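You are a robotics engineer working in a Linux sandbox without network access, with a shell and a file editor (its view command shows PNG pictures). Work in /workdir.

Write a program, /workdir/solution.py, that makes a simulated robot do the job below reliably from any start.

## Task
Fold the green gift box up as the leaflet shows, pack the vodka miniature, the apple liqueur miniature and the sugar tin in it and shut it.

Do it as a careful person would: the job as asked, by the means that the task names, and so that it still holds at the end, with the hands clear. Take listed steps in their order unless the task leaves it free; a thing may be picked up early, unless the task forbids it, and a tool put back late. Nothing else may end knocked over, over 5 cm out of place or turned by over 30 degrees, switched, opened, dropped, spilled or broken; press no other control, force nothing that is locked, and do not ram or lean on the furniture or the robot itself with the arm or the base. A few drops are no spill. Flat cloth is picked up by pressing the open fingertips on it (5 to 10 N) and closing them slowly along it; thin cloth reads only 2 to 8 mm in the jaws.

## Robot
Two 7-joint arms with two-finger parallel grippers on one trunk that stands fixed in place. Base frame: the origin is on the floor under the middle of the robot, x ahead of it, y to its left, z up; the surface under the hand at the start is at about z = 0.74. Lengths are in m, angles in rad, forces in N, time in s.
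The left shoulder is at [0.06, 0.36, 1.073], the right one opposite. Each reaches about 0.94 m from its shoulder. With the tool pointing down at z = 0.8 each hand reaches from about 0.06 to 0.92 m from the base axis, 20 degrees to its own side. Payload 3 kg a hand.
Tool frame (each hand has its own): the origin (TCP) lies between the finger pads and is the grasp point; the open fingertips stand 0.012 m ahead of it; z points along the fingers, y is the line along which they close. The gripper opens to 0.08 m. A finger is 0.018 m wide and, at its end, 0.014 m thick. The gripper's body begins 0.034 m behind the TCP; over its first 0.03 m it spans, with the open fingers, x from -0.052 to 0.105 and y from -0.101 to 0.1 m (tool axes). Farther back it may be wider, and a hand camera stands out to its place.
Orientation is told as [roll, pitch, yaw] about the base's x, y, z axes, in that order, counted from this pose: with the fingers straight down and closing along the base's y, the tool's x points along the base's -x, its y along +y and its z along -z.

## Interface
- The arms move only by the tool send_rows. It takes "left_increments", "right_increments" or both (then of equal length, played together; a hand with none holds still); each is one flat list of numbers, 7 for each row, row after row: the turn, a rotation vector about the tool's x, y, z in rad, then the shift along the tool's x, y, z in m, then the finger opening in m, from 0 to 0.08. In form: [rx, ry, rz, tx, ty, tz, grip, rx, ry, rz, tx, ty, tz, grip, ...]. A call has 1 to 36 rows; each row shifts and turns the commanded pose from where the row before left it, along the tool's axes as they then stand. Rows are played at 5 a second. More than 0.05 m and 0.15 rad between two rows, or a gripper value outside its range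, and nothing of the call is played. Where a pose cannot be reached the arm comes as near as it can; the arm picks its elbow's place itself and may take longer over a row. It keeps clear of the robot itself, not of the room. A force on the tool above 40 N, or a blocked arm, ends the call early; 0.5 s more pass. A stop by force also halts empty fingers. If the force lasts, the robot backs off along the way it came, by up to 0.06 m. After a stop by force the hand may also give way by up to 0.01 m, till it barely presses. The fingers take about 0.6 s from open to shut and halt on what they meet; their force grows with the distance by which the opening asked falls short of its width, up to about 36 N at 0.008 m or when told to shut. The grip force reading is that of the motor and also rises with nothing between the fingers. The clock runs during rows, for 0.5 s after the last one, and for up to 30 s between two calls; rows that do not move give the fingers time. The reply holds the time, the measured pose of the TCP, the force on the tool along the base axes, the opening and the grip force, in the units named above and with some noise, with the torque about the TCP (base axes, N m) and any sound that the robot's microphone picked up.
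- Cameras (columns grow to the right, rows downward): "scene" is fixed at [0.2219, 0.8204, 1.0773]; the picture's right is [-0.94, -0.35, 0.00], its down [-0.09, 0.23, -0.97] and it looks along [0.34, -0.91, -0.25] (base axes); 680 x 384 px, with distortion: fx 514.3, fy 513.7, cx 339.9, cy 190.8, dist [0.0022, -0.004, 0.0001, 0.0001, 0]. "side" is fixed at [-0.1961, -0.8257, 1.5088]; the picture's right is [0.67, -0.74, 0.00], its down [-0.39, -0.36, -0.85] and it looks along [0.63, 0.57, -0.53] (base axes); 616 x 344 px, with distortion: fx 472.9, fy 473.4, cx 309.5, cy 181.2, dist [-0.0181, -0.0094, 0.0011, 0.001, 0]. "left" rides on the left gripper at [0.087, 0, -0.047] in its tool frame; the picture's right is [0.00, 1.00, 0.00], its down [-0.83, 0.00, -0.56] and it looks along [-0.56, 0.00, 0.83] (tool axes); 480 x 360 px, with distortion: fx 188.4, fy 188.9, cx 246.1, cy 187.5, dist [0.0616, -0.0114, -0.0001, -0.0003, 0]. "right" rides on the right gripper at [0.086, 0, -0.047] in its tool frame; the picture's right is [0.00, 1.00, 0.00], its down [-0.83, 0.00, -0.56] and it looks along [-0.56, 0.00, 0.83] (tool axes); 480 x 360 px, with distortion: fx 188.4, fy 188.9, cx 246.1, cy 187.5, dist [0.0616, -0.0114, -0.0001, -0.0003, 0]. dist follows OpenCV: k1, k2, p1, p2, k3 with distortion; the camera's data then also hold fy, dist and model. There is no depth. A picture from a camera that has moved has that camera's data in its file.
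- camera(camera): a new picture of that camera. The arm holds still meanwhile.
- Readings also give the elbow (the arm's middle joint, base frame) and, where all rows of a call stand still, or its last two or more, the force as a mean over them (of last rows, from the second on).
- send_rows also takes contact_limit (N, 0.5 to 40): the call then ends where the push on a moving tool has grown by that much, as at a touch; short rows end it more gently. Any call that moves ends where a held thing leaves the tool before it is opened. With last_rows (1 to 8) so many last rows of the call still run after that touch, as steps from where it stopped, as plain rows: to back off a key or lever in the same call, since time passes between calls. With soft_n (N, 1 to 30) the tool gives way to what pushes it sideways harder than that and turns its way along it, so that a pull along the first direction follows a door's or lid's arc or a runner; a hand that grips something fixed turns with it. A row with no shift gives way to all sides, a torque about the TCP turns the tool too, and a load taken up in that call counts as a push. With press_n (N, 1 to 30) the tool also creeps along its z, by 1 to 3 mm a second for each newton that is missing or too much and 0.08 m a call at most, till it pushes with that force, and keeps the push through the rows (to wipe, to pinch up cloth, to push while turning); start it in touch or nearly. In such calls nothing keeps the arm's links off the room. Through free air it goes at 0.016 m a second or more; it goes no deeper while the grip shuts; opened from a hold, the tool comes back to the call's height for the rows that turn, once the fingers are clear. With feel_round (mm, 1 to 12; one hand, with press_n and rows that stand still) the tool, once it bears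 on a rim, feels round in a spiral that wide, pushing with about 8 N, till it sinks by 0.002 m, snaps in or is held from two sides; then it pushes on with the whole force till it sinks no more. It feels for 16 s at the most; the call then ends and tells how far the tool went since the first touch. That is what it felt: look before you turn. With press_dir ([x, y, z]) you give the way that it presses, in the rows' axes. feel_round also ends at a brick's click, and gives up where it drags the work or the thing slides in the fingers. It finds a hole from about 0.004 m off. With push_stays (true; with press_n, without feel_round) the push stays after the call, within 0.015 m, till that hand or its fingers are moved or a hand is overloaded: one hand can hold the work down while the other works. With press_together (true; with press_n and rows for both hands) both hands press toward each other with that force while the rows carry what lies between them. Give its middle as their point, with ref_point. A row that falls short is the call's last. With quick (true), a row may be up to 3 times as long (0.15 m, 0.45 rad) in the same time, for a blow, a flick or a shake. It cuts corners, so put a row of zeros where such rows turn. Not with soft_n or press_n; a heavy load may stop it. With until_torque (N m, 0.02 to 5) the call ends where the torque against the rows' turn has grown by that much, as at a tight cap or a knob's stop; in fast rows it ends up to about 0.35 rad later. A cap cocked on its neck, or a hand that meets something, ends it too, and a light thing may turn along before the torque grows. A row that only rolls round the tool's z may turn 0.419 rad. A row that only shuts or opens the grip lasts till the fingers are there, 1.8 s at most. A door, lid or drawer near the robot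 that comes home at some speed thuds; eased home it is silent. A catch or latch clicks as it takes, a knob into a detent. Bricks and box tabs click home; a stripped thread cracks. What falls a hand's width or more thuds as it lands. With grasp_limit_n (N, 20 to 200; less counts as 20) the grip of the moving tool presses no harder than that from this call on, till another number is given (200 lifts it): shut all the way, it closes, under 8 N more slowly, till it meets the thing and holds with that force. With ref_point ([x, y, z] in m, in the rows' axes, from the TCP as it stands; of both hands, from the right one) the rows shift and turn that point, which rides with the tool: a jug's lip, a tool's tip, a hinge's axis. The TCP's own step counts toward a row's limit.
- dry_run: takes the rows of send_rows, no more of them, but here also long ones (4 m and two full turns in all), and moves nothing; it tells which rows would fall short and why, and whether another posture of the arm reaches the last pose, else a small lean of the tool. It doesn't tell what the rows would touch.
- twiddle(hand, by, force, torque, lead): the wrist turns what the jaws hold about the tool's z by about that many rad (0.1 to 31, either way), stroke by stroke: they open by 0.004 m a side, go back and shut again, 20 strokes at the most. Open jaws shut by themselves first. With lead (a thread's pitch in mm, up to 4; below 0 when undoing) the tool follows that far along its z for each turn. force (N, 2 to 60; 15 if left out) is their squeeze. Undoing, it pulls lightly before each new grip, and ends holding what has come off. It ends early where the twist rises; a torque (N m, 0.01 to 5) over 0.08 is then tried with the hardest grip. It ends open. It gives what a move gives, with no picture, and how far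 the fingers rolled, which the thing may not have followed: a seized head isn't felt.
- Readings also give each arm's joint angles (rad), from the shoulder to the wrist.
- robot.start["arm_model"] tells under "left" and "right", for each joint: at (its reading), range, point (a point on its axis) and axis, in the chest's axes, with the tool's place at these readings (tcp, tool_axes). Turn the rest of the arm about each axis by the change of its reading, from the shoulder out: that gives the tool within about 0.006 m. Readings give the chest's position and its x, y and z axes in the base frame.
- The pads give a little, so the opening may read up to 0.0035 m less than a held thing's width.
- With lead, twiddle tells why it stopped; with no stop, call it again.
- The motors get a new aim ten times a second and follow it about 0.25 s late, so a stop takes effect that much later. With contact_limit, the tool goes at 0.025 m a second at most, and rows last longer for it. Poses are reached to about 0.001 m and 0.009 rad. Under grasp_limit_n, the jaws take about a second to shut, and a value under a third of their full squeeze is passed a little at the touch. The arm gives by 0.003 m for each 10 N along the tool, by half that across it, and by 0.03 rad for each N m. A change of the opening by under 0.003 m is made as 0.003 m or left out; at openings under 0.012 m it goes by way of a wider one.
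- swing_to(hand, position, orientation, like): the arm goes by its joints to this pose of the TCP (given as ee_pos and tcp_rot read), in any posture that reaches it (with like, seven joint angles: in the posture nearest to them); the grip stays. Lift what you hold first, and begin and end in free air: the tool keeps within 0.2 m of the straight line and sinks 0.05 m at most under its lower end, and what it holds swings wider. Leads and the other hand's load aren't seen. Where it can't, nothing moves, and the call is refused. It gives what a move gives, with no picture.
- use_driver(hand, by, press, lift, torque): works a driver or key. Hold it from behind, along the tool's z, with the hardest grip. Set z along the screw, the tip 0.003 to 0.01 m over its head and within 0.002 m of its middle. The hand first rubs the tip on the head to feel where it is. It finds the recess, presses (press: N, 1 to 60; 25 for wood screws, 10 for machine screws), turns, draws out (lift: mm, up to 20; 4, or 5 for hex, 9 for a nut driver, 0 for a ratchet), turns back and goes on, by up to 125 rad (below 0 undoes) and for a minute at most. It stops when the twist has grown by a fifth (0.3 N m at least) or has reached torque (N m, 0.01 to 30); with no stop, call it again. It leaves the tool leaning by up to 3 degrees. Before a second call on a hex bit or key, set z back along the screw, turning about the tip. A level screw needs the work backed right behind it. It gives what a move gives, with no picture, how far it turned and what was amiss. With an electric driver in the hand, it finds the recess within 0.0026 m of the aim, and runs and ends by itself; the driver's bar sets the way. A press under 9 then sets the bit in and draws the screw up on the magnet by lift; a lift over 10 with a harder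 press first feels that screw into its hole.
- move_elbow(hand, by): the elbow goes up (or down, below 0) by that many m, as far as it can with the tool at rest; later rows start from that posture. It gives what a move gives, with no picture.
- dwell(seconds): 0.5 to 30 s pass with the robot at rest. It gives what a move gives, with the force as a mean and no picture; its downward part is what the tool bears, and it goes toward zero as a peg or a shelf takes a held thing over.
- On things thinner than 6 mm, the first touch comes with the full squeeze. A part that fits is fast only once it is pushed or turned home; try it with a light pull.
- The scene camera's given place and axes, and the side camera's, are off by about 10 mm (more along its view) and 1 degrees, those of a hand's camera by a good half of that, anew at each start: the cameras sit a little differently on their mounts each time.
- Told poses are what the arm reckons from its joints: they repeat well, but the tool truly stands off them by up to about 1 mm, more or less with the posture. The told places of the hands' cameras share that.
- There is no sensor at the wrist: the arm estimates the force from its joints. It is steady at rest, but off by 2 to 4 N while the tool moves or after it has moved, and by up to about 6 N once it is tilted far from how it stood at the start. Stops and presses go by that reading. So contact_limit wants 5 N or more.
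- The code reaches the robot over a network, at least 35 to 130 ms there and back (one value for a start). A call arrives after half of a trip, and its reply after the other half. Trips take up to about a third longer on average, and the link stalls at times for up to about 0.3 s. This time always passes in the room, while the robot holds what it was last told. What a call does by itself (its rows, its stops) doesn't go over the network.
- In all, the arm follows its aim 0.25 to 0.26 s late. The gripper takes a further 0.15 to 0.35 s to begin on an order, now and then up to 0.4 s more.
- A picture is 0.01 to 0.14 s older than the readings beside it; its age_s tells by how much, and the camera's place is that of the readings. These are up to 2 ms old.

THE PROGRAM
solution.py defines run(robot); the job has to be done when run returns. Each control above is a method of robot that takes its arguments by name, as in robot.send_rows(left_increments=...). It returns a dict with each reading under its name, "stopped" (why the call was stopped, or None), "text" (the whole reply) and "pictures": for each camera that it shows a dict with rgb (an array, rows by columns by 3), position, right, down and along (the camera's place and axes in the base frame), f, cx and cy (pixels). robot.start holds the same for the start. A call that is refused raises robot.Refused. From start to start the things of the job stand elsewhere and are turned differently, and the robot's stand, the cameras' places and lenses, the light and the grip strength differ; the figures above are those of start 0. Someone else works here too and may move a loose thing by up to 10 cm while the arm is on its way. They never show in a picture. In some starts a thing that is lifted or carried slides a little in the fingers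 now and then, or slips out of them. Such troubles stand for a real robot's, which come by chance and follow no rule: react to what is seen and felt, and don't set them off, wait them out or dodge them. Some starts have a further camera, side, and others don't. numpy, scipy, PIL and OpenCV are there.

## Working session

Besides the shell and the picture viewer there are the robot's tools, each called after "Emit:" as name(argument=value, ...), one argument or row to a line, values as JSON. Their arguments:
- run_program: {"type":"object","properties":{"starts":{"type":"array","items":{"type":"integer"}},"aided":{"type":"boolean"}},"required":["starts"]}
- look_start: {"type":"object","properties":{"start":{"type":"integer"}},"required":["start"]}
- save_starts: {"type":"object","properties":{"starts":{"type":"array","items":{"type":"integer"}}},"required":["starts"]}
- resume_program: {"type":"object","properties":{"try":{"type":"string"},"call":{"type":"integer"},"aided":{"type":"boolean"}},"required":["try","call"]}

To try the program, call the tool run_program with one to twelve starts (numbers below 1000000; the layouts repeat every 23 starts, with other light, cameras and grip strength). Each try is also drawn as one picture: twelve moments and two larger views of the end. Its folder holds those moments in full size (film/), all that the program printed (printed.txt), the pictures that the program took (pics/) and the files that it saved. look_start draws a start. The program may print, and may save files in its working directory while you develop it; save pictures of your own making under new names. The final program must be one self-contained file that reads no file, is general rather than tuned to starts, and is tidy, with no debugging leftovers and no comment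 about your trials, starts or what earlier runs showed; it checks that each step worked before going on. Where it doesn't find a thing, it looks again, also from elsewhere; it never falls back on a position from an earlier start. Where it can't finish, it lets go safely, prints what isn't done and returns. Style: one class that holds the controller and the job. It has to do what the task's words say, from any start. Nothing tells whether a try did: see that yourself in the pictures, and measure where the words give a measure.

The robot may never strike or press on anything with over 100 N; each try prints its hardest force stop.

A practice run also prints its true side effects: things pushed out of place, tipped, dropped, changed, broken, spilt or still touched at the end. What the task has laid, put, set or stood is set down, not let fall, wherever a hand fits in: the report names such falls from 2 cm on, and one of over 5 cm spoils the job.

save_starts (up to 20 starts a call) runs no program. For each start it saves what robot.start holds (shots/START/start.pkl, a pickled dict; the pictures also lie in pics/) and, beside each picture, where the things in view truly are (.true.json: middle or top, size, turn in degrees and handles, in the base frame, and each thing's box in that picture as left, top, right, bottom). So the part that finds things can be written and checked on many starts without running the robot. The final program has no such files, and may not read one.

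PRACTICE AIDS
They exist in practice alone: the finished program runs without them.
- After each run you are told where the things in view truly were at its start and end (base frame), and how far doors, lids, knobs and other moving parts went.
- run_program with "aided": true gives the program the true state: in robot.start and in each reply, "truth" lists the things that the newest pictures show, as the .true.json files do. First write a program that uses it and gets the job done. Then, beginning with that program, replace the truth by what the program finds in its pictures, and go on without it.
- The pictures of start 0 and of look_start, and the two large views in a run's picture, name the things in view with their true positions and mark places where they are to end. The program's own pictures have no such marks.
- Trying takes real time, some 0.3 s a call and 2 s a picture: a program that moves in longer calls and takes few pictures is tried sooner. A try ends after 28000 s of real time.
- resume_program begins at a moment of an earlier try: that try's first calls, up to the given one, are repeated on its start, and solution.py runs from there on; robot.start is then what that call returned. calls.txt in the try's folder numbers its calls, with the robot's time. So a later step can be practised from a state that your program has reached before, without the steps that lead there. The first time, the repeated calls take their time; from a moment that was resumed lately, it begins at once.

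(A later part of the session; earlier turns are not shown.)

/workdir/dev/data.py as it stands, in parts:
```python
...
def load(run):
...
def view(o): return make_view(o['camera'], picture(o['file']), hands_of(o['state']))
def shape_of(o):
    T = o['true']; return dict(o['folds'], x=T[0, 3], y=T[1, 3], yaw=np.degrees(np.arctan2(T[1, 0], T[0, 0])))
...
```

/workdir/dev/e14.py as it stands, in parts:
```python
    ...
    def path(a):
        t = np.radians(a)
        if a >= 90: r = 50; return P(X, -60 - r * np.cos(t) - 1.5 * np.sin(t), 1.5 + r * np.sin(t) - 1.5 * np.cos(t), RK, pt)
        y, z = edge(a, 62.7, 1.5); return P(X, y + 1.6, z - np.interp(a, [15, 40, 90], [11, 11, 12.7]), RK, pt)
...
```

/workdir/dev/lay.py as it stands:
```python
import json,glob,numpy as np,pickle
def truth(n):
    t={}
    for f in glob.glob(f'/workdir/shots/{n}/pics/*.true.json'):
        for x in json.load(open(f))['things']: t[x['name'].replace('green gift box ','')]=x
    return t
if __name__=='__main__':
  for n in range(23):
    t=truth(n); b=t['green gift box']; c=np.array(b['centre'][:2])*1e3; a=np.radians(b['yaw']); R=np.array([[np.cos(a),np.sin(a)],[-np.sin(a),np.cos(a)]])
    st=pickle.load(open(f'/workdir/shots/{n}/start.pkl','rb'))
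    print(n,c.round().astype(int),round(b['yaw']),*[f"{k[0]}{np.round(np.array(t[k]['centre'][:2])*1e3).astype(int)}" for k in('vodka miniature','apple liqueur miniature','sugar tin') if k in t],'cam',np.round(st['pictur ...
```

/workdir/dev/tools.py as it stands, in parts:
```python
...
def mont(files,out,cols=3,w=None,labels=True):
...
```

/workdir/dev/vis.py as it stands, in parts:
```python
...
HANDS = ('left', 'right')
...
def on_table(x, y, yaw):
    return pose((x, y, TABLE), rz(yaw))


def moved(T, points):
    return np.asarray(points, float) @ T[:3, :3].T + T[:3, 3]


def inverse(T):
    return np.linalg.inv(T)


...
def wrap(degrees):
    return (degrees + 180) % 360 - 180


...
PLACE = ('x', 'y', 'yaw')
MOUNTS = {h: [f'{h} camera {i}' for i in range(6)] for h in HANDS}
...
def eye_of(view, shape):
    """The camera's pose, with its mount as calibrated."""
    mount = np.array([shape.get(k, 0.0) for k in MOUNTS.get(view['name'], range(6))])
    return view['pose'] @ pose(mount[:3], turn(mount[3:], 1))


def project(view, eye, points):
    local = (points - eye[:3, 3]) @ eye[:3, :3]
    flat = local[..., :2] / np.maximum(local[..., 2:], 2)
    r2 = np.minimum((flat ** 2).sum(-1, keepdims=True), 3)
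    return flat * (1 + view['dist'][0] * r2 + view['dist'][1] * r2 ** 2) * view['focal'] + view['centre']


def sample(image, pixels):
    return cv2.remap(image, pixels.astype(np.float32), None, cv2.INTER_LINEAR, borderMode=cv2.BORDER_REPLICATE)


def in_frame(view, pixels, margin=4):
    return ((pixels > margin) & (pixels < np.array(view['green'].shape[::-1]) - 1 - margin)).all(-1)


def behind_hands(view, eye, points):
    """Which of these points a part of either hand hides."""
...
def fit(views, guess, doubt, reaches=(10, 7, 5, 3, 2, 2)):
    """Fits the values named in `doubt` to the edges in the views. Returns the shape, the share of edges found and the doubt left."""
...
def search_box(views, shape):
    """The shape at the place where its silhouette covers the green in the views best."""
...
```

View /workdir/v/m.png

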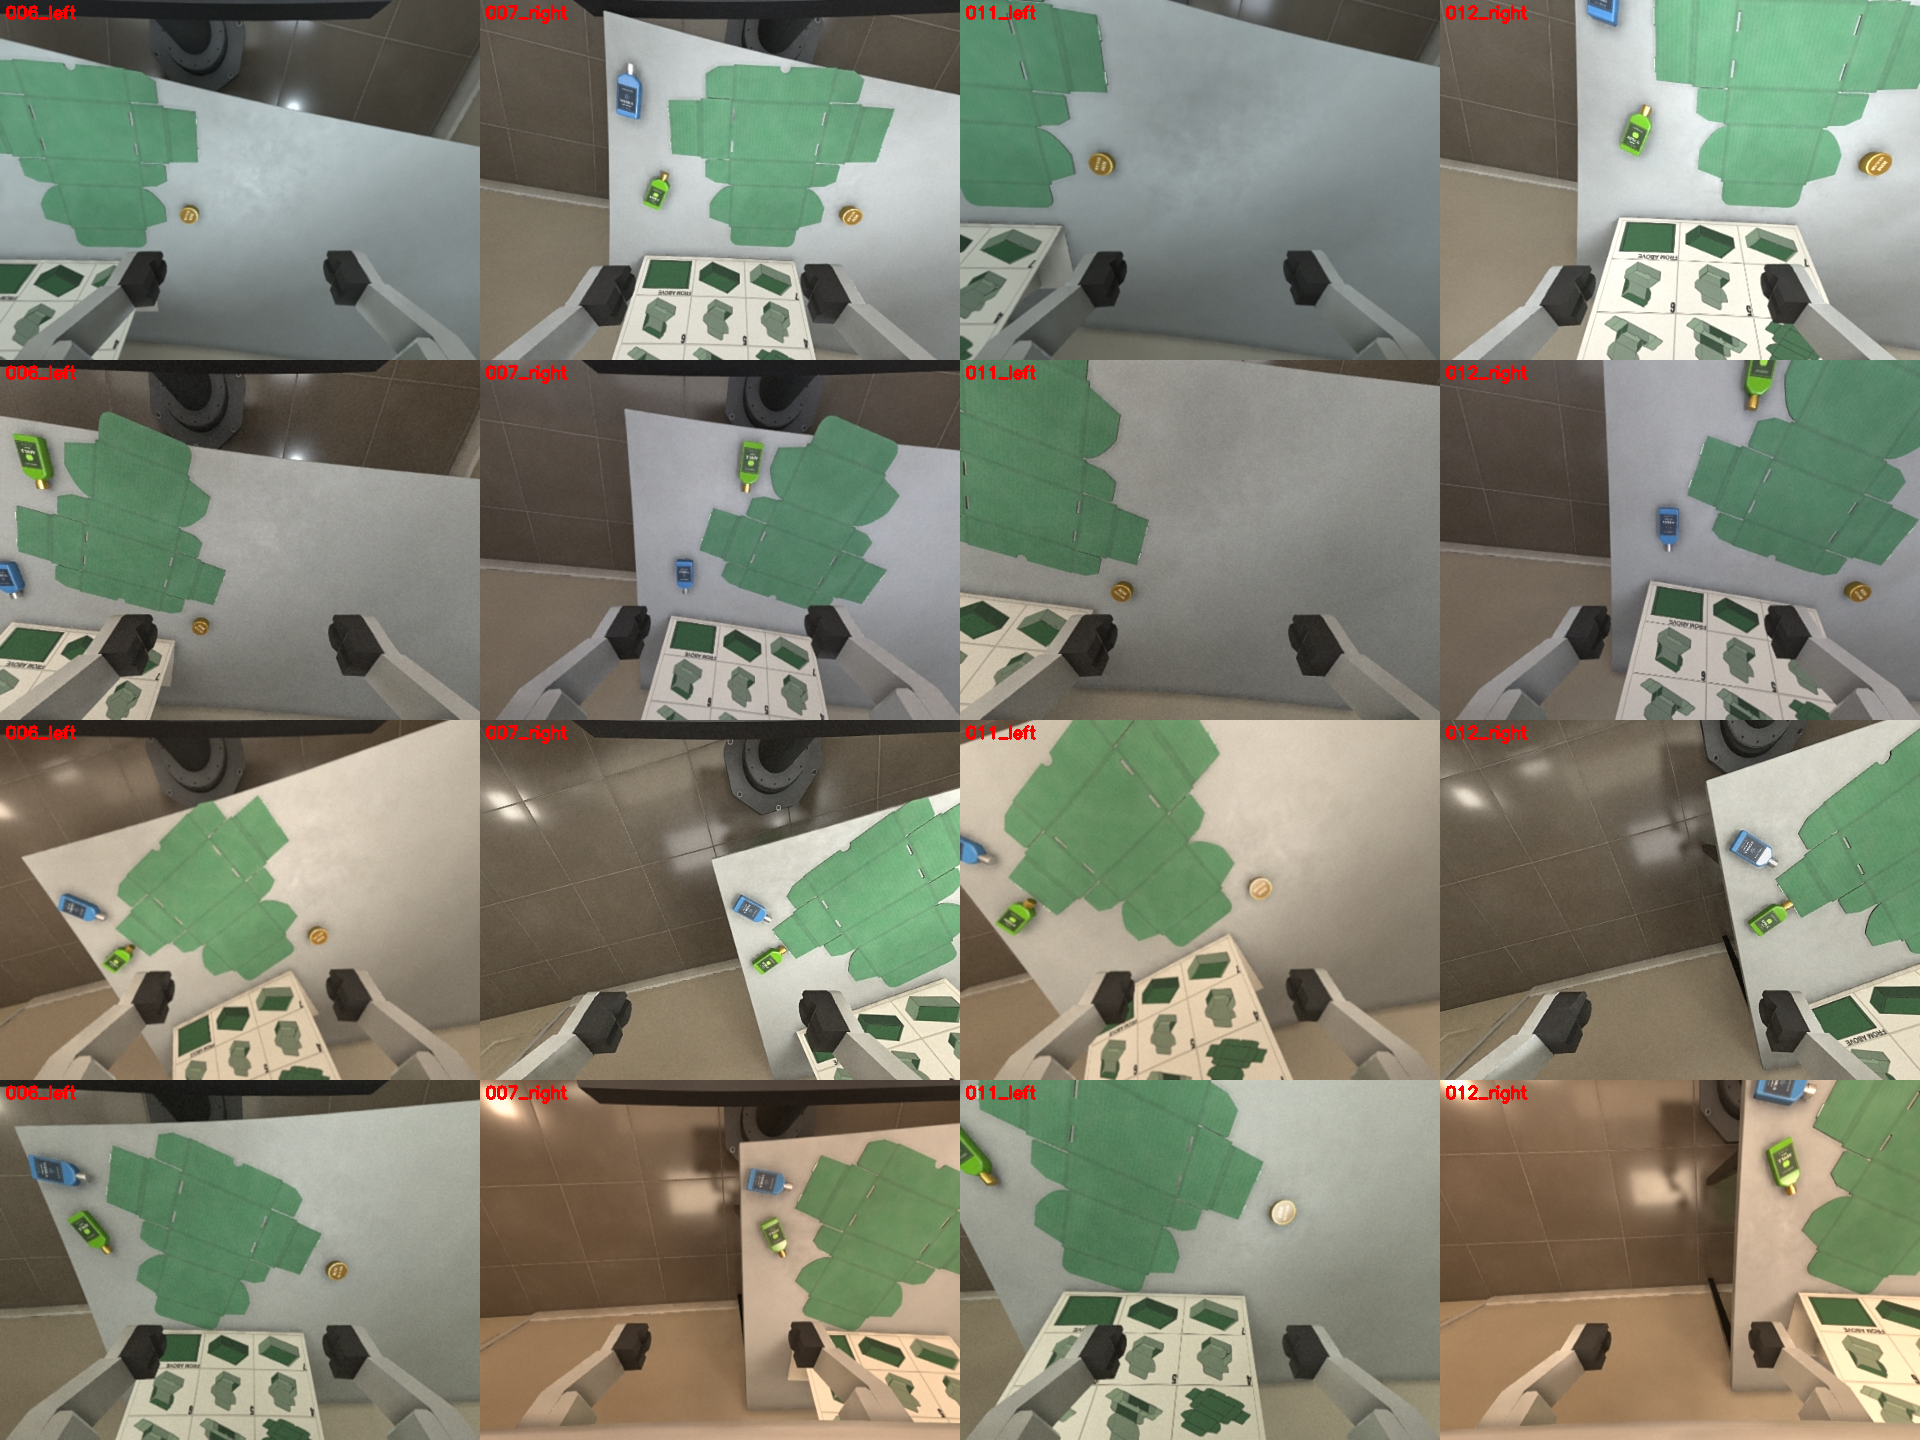

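```bash
cd /workdir && cat > /tmp/a.py <<'E'
import sys; sys.path.insert(0,'/workdir/dev')
from data import *; from tools import mont
ims=[]
for n in (5,46,39,44):
    O=load(f'058_start{n}')
    ims+=[o['file'] for o in O if o['tag']=='over'][:2]
for n in (43,42,11,46):
    O=load(f'058_start{n}')
    ims+=[o['file'] for o in O if o['tag'][:4] in('abov','held')]
mont(ims,'/workdir/v/m.png',8,240)
E
python3 /tmp/a.py; python3 dev/lay.py
```

```text
0 [609  87] 177 v[ 418 -301] a[ 411 -168] s[715 314] cam [0.22 0.82 1.08] side []
1 [481  28] -110 v[ 439 -273] a[ 665 -228] s[600 350] cam [ 0.19 -0.81  1.07] side []
2 [470  23] -105 v[ 373 -278] a[ 631 -281] s[729 198] cam [ 0.38 -0.93  1.07] side []
3 [ 383 -113] -93 v[ 303 -418] a[ 514 -389] s[583  87] cam [0.11 0.93 1.39] side []
4 [407 105] -87 v[ 429 -182] a[ 607 -109] s[519 509] cam [0.12 0.98 1.11] side []
5 [471 147] -79 v[ 660 -153] a[690 -38] s[605 422] cam [0.21 0.84 1.15] side []
6 [564 -11] -76 v[ 470 -333] a[ 737 -268] s[526 300] cam [ 0.09 -0.76  1.11] side []
7 [503 148] -110 v[ 533 -243] a[ 635 -138] s[699 362] cam [0.02 0.71 1.19] side []
8 [449  73] -112 v[ 423 -274] a[ 623 -238] s[699 236] cam [0.51 1.18 1.1 ] side []
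9 [415 116] -86 v[ 359 -191] a[ 572 -144] s[734 337] cam [ 0.2  -0.73  1.07] side []
10 [568  20] -27 v[ 467 -190] a[ 612 -195] s[572 376] cam [0.01 0.8  1.06] side []
11 [403 173] -111 v[ 317 -129] a[ 438 -104] s[524 457] cam [0.25 0.98 1.12] side []
12 [398 -53] -109 v[ 390 -344] a[ 567 -289] s[635 282] cam [0.24 0.75 1.25] side []
13 [520  38] -85 v[ 398 -221] a[ 674 -240] s[620 308] cam [0.56 0.85 1.24] side []
14 [471  -9] -106 v[ 424 -320] a[ 605 -276] s[470 304] cam [ 0.38 -1.25  1.29] side []
15 [491  72] -87 v[ 456 -221] a[ 648 -145] s[750 375] cam [0.13 0.82 1.21] side []
16 [479 112] -75 v[741 -74] a[ 506 -212] s[622 403] cam [ 0.24 -0.68  1.06] side []
17 [382 106] -65 v[ 371 -211] a[ 575 -121] s[700 385] cam [ 0.27 -0.77  1.2 ] side []
18 [527  11] -107 v[ 395 -251] a[ 617 -219] s[645 323] cam [ 0.22 -0.83  1.11] side []
19 [466 109] -51 v[ 515 -160] a[ 651 -108] s[596 414] cam [ 0.59 -0.79  1.06] side []
20 [554 -59] 70 v[ 599 -337] a[ 338 -180] s[750 105] cam [ 0.24 -0.82  1.05] side []
21 [533 -91] -124 v[ 319 -316] a[ 455 -368] s[716 215] cam [ 0.18 -0.93  1.12] side []
22 [477  67] -93 v[ 439 -247] a[ 673 -192] s[775 191] cam [ 0.16 -0.69  1.16] side []
```

View /workdir/v/m.png

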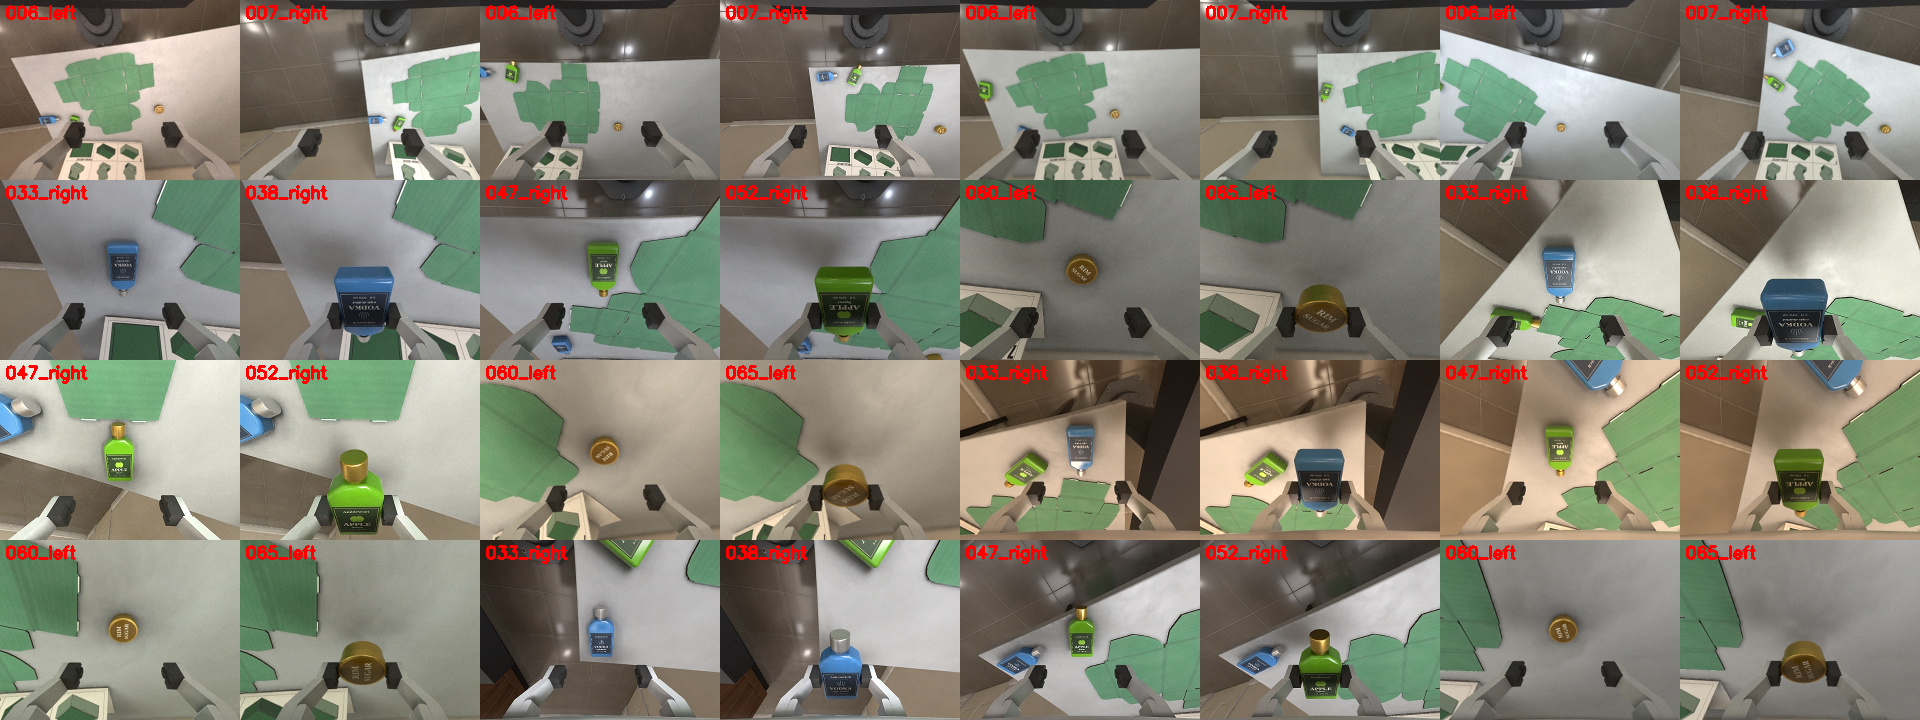

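```bash
cd /workdir && cat >> dev/data.py <<'E'
import os
RUN58 = (26, 43, 42, 11, 5, 46, 39, 44)
ITEMS = {'vodka': 'vodka miniature', 'apple': 'apple liqueur miniature', 'tin': 'sugar tin'}
def mounts(run):
    f = f'/tmp/mounts_{run}.pkl'
    if os.path.exists(f): return pickle.load(open(f, 'rb'))
    O = load(run); V = [view(o) for o in O if o['tag'] in ('over', 'cal')]
    s = search_box(V[:2], {})
    doubt = dict(x=30, y=30, yaw=5, **{k: (6 if i < 3 else 0.7) for h in HANDS for i, k in enumerate(MOUNTS[h])})
    s, share, sd = fit(V, s, doubt, (16, 12, 8, 5, 3, 2, 2))
    t = shape_of(O[4]); print(run, round(share, 2), [round(float(wrap(s[k] - t[k])), 2) for k in PLACE], [np.round([s[k] for k in MOUNTS[h]], 1) for h in HANDS])
    pickle.dump(s, open(f, 'wb')); return s
E
cat > /tmp/a.py <<'E'
import sys; sys.path.insert(0,'/workdir/dev')
from data import *; from tools import mont
ims=[]
for n in RUN58:
    s=mounts(f'058_start{n}'); O=load(f'058_start{n}')
    xs=np.arange(1100,100,-4); ys=np.arange(700,-700,-4)
    X,Y=np.meshgrid(xs,ys,indexing='ij'); P=np.stack([X,Y,X*0+740],-1).astype(float)
    for o in [o for o in O if o['tag']=='over'][:2]:
        v=view(o); e=eye_of(v,s); px=project(v,e,P); im=sample(v['rgb'],px)*(in_frame(v,px)&~behind_hands(v,e,P.reshape(-1,3)).reshape(X.shape))[...,None]
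        ims.append(im[...,::-1].astype('u1'))
mont(ims,'/workdir/v/m.png',4,350)
print(O[4]['truth']['vodka miniature'],O[4]['truth']['apple liqueur miniature'],O[4]['truth']['sugar tin'])
E
python3 /tmp/a.py
```

```text
058_start26 0.82 [-0.22, -0.82, -0.09] [array([0.1, 3. , 2.2, 0.3, 0.3, 0.1]), array([ 5. , -2.7,  5.9, -0.2,  0.3,  0.3])]
058_start43 0.82 [-0.31, 0.11, 0.02] [array([ 0.7,  2.8, 10.4, -0.4,  0.2, -0.1]), array([ 0.9,  3.7, -0.3, -0.2,  0.2,  0.1])]
058_start42 0.8 [0.11, -0.56, -0.11] [array([-1.6,  0.8, -0.6, -0.6, -0.1,  0.9]), array([ 7.6, -4.2,  7. ,  0.2, -0.2,  0.4])]
058_start11 0.84 [-0.94, -0.71, 0.02] [array([-0.7,  6.2,  1.2, -0.1,  0.6,  0. ]), array([  4.2,   2.6, -13.1,   0.4,   0.6,   0.2])]
058_start5 0.83 [0.43, 0.54, 0.14] [array([-1.3,  4. , -2.2, -0.3,  0.5, -0. ]), array([ 3.2, -0.1,  2.1, -0. ,  0. ,  0. ])]
058_start46 0.82 [-0.22, -0.34, -0.1] [array([-0.9,  5.6, -2.9, -0.1,  0.1, -0. ]), array([  4. ,  -2.2, -13.7,   0.2,   0.3,   0.1])]
058_start39 0.79 [0.12, 0.07, -0.1] [array([ 0.5, -1.1,  5.4, -0.4,  0.4, -0.4]), array([ 9.3, -3. ,  0.4, -0.2, -0.3,  0.2])]
058_start44 0.79 [0.31, 0.1, 0.03] [array([-2.1,  6.1,  0.4,  0. , -0. ,  0.3]), array([ 0.3, -3.4,  2.8, -0.4,  0. , -0. ])]
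{'name': 'vodka miniature', 'centre': [0.319, -0.316, 0.75], 'size': [0.042, 0.096, 0.02], 'yaw': -153.0, 'tilt': 0, 'foot_top_z': [0.74, 0.76], 'at': 7} {'name': 'apple liqueur miniature', 'centre': [0.455, -0.368, 0.75], 'size': [0.042, 0.096, 0.02], 'yaw': 140.0, 'tilt': 0, 'foot_top_z': [0.74, 0.76], 'at': 7} {'name': 'sugar tin', 'centre': [0.717, 0.214, 0.749], 'size': [0.047, 0.047, 0.019], 'yaw': 1.0, 'tilt': 0, 'foot_top_z': [0.74, 0.759], 'at': 7}
```

View /workdir/v/m.png

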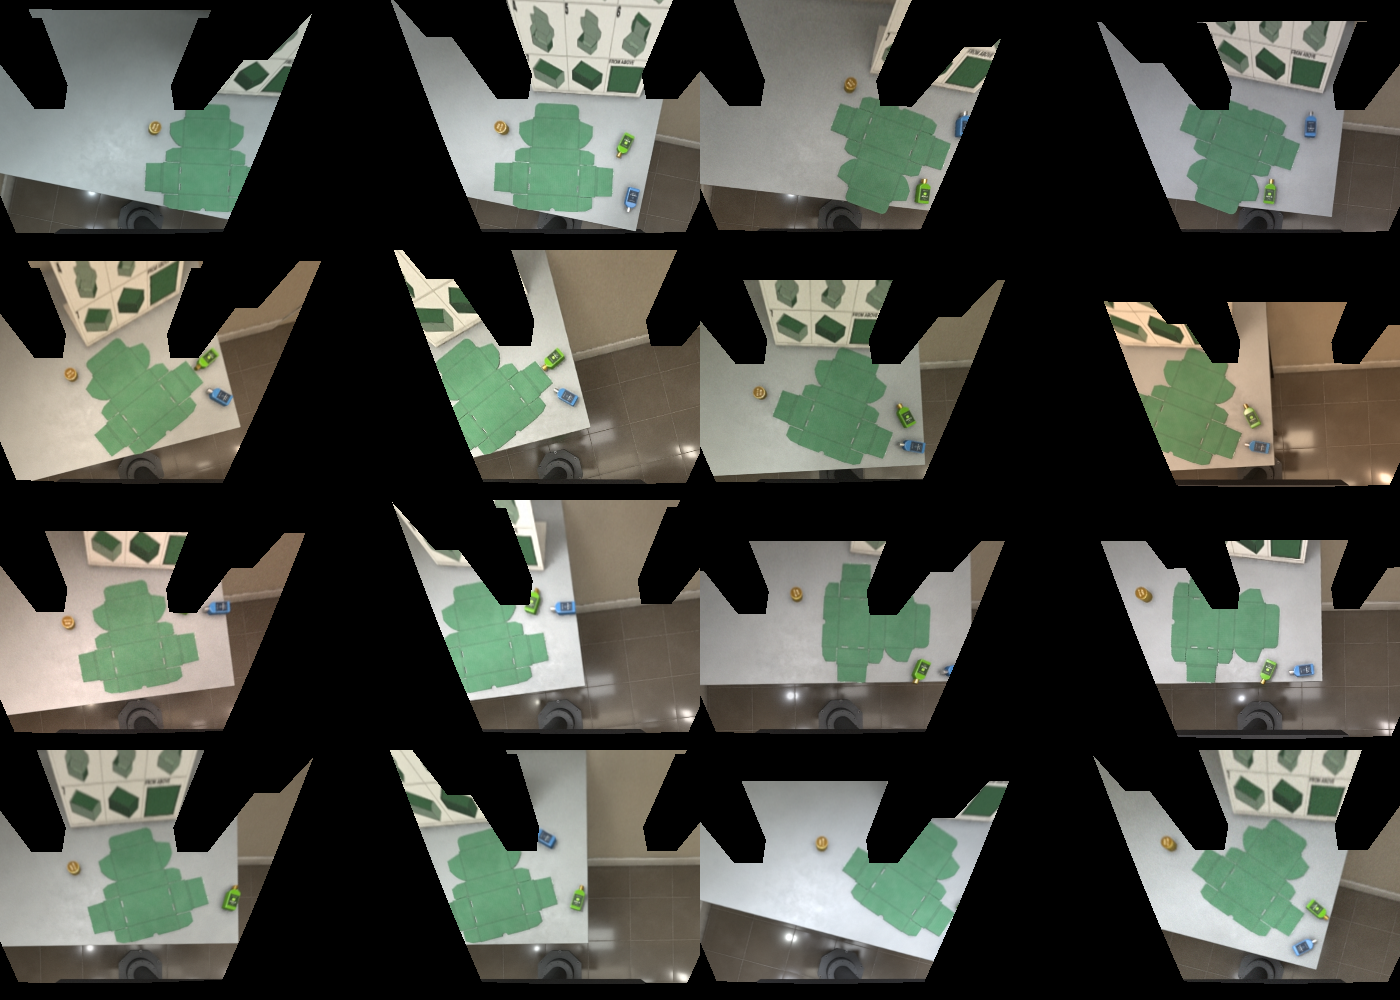

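```bash
cd /workdir && cat > /tmp/a.py <<'E'
import sys; sys.path.insert(0,'/workdir/dev')
from data import *; from tools import mont
# ortho close-ups of the items at z = 10 and z = 20, with a 10 mm grid
ims=[]
for n in (43,42,11,46):
    s=mounts(f'058_start{n}'); O=load(f'058_start{n}')
    for o in O:
        if o['tag'][:5]=='above':
            t=o['truth'][o['tag'][6:]]; T=on_table(*np.array(t['centre'][:2])*1e3,t['yaw'])
            X,Y=np.meshgrid(np.arange(-40,40,.25),np.arange(60,-60,-.25))
            v=view(o); e=eye_of(v,s)
            im=sample(v['rgb'],project(v,e,moved(T,np.stack([X,Y,X*0+15],-1))))[...,::-1].astype('u1').copy()
            im[::40,::4]=(0,0,255); im[::4,::40]=(0,0,255)
            ims.append(im); print(n,o['tag'],moved(inverse(T),e[:3,3]).round())
mont(ims,'/workdir/v/m.png',6,320)
E
python3 /tmp/a.py
```

```text
43 above vodka miniature [  1. -85. 138.]
43 above apple liqueur miniature [  1. -85. 138.]
43 above sugar tin [-54.  55. 134.]
42 above vodka miniature [ -6. -88. 128.]
42 above apple liqueur miniature [  6.  82. 128.]
42 above sugar tin [-59. -61. 142.]
11 above vodka miniature [ -3. -93. 148.]
11 above apple liqueur miniature [ -2. -93. 148.]
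11 above sugar tin [ 80.   0. 144.]
46 above vodka miniature [  3.  92. 146.]
46 above apple liqueur miniature [  2.  92. 146.]
46 above sugar tin [ 79. -21. 147.]
```

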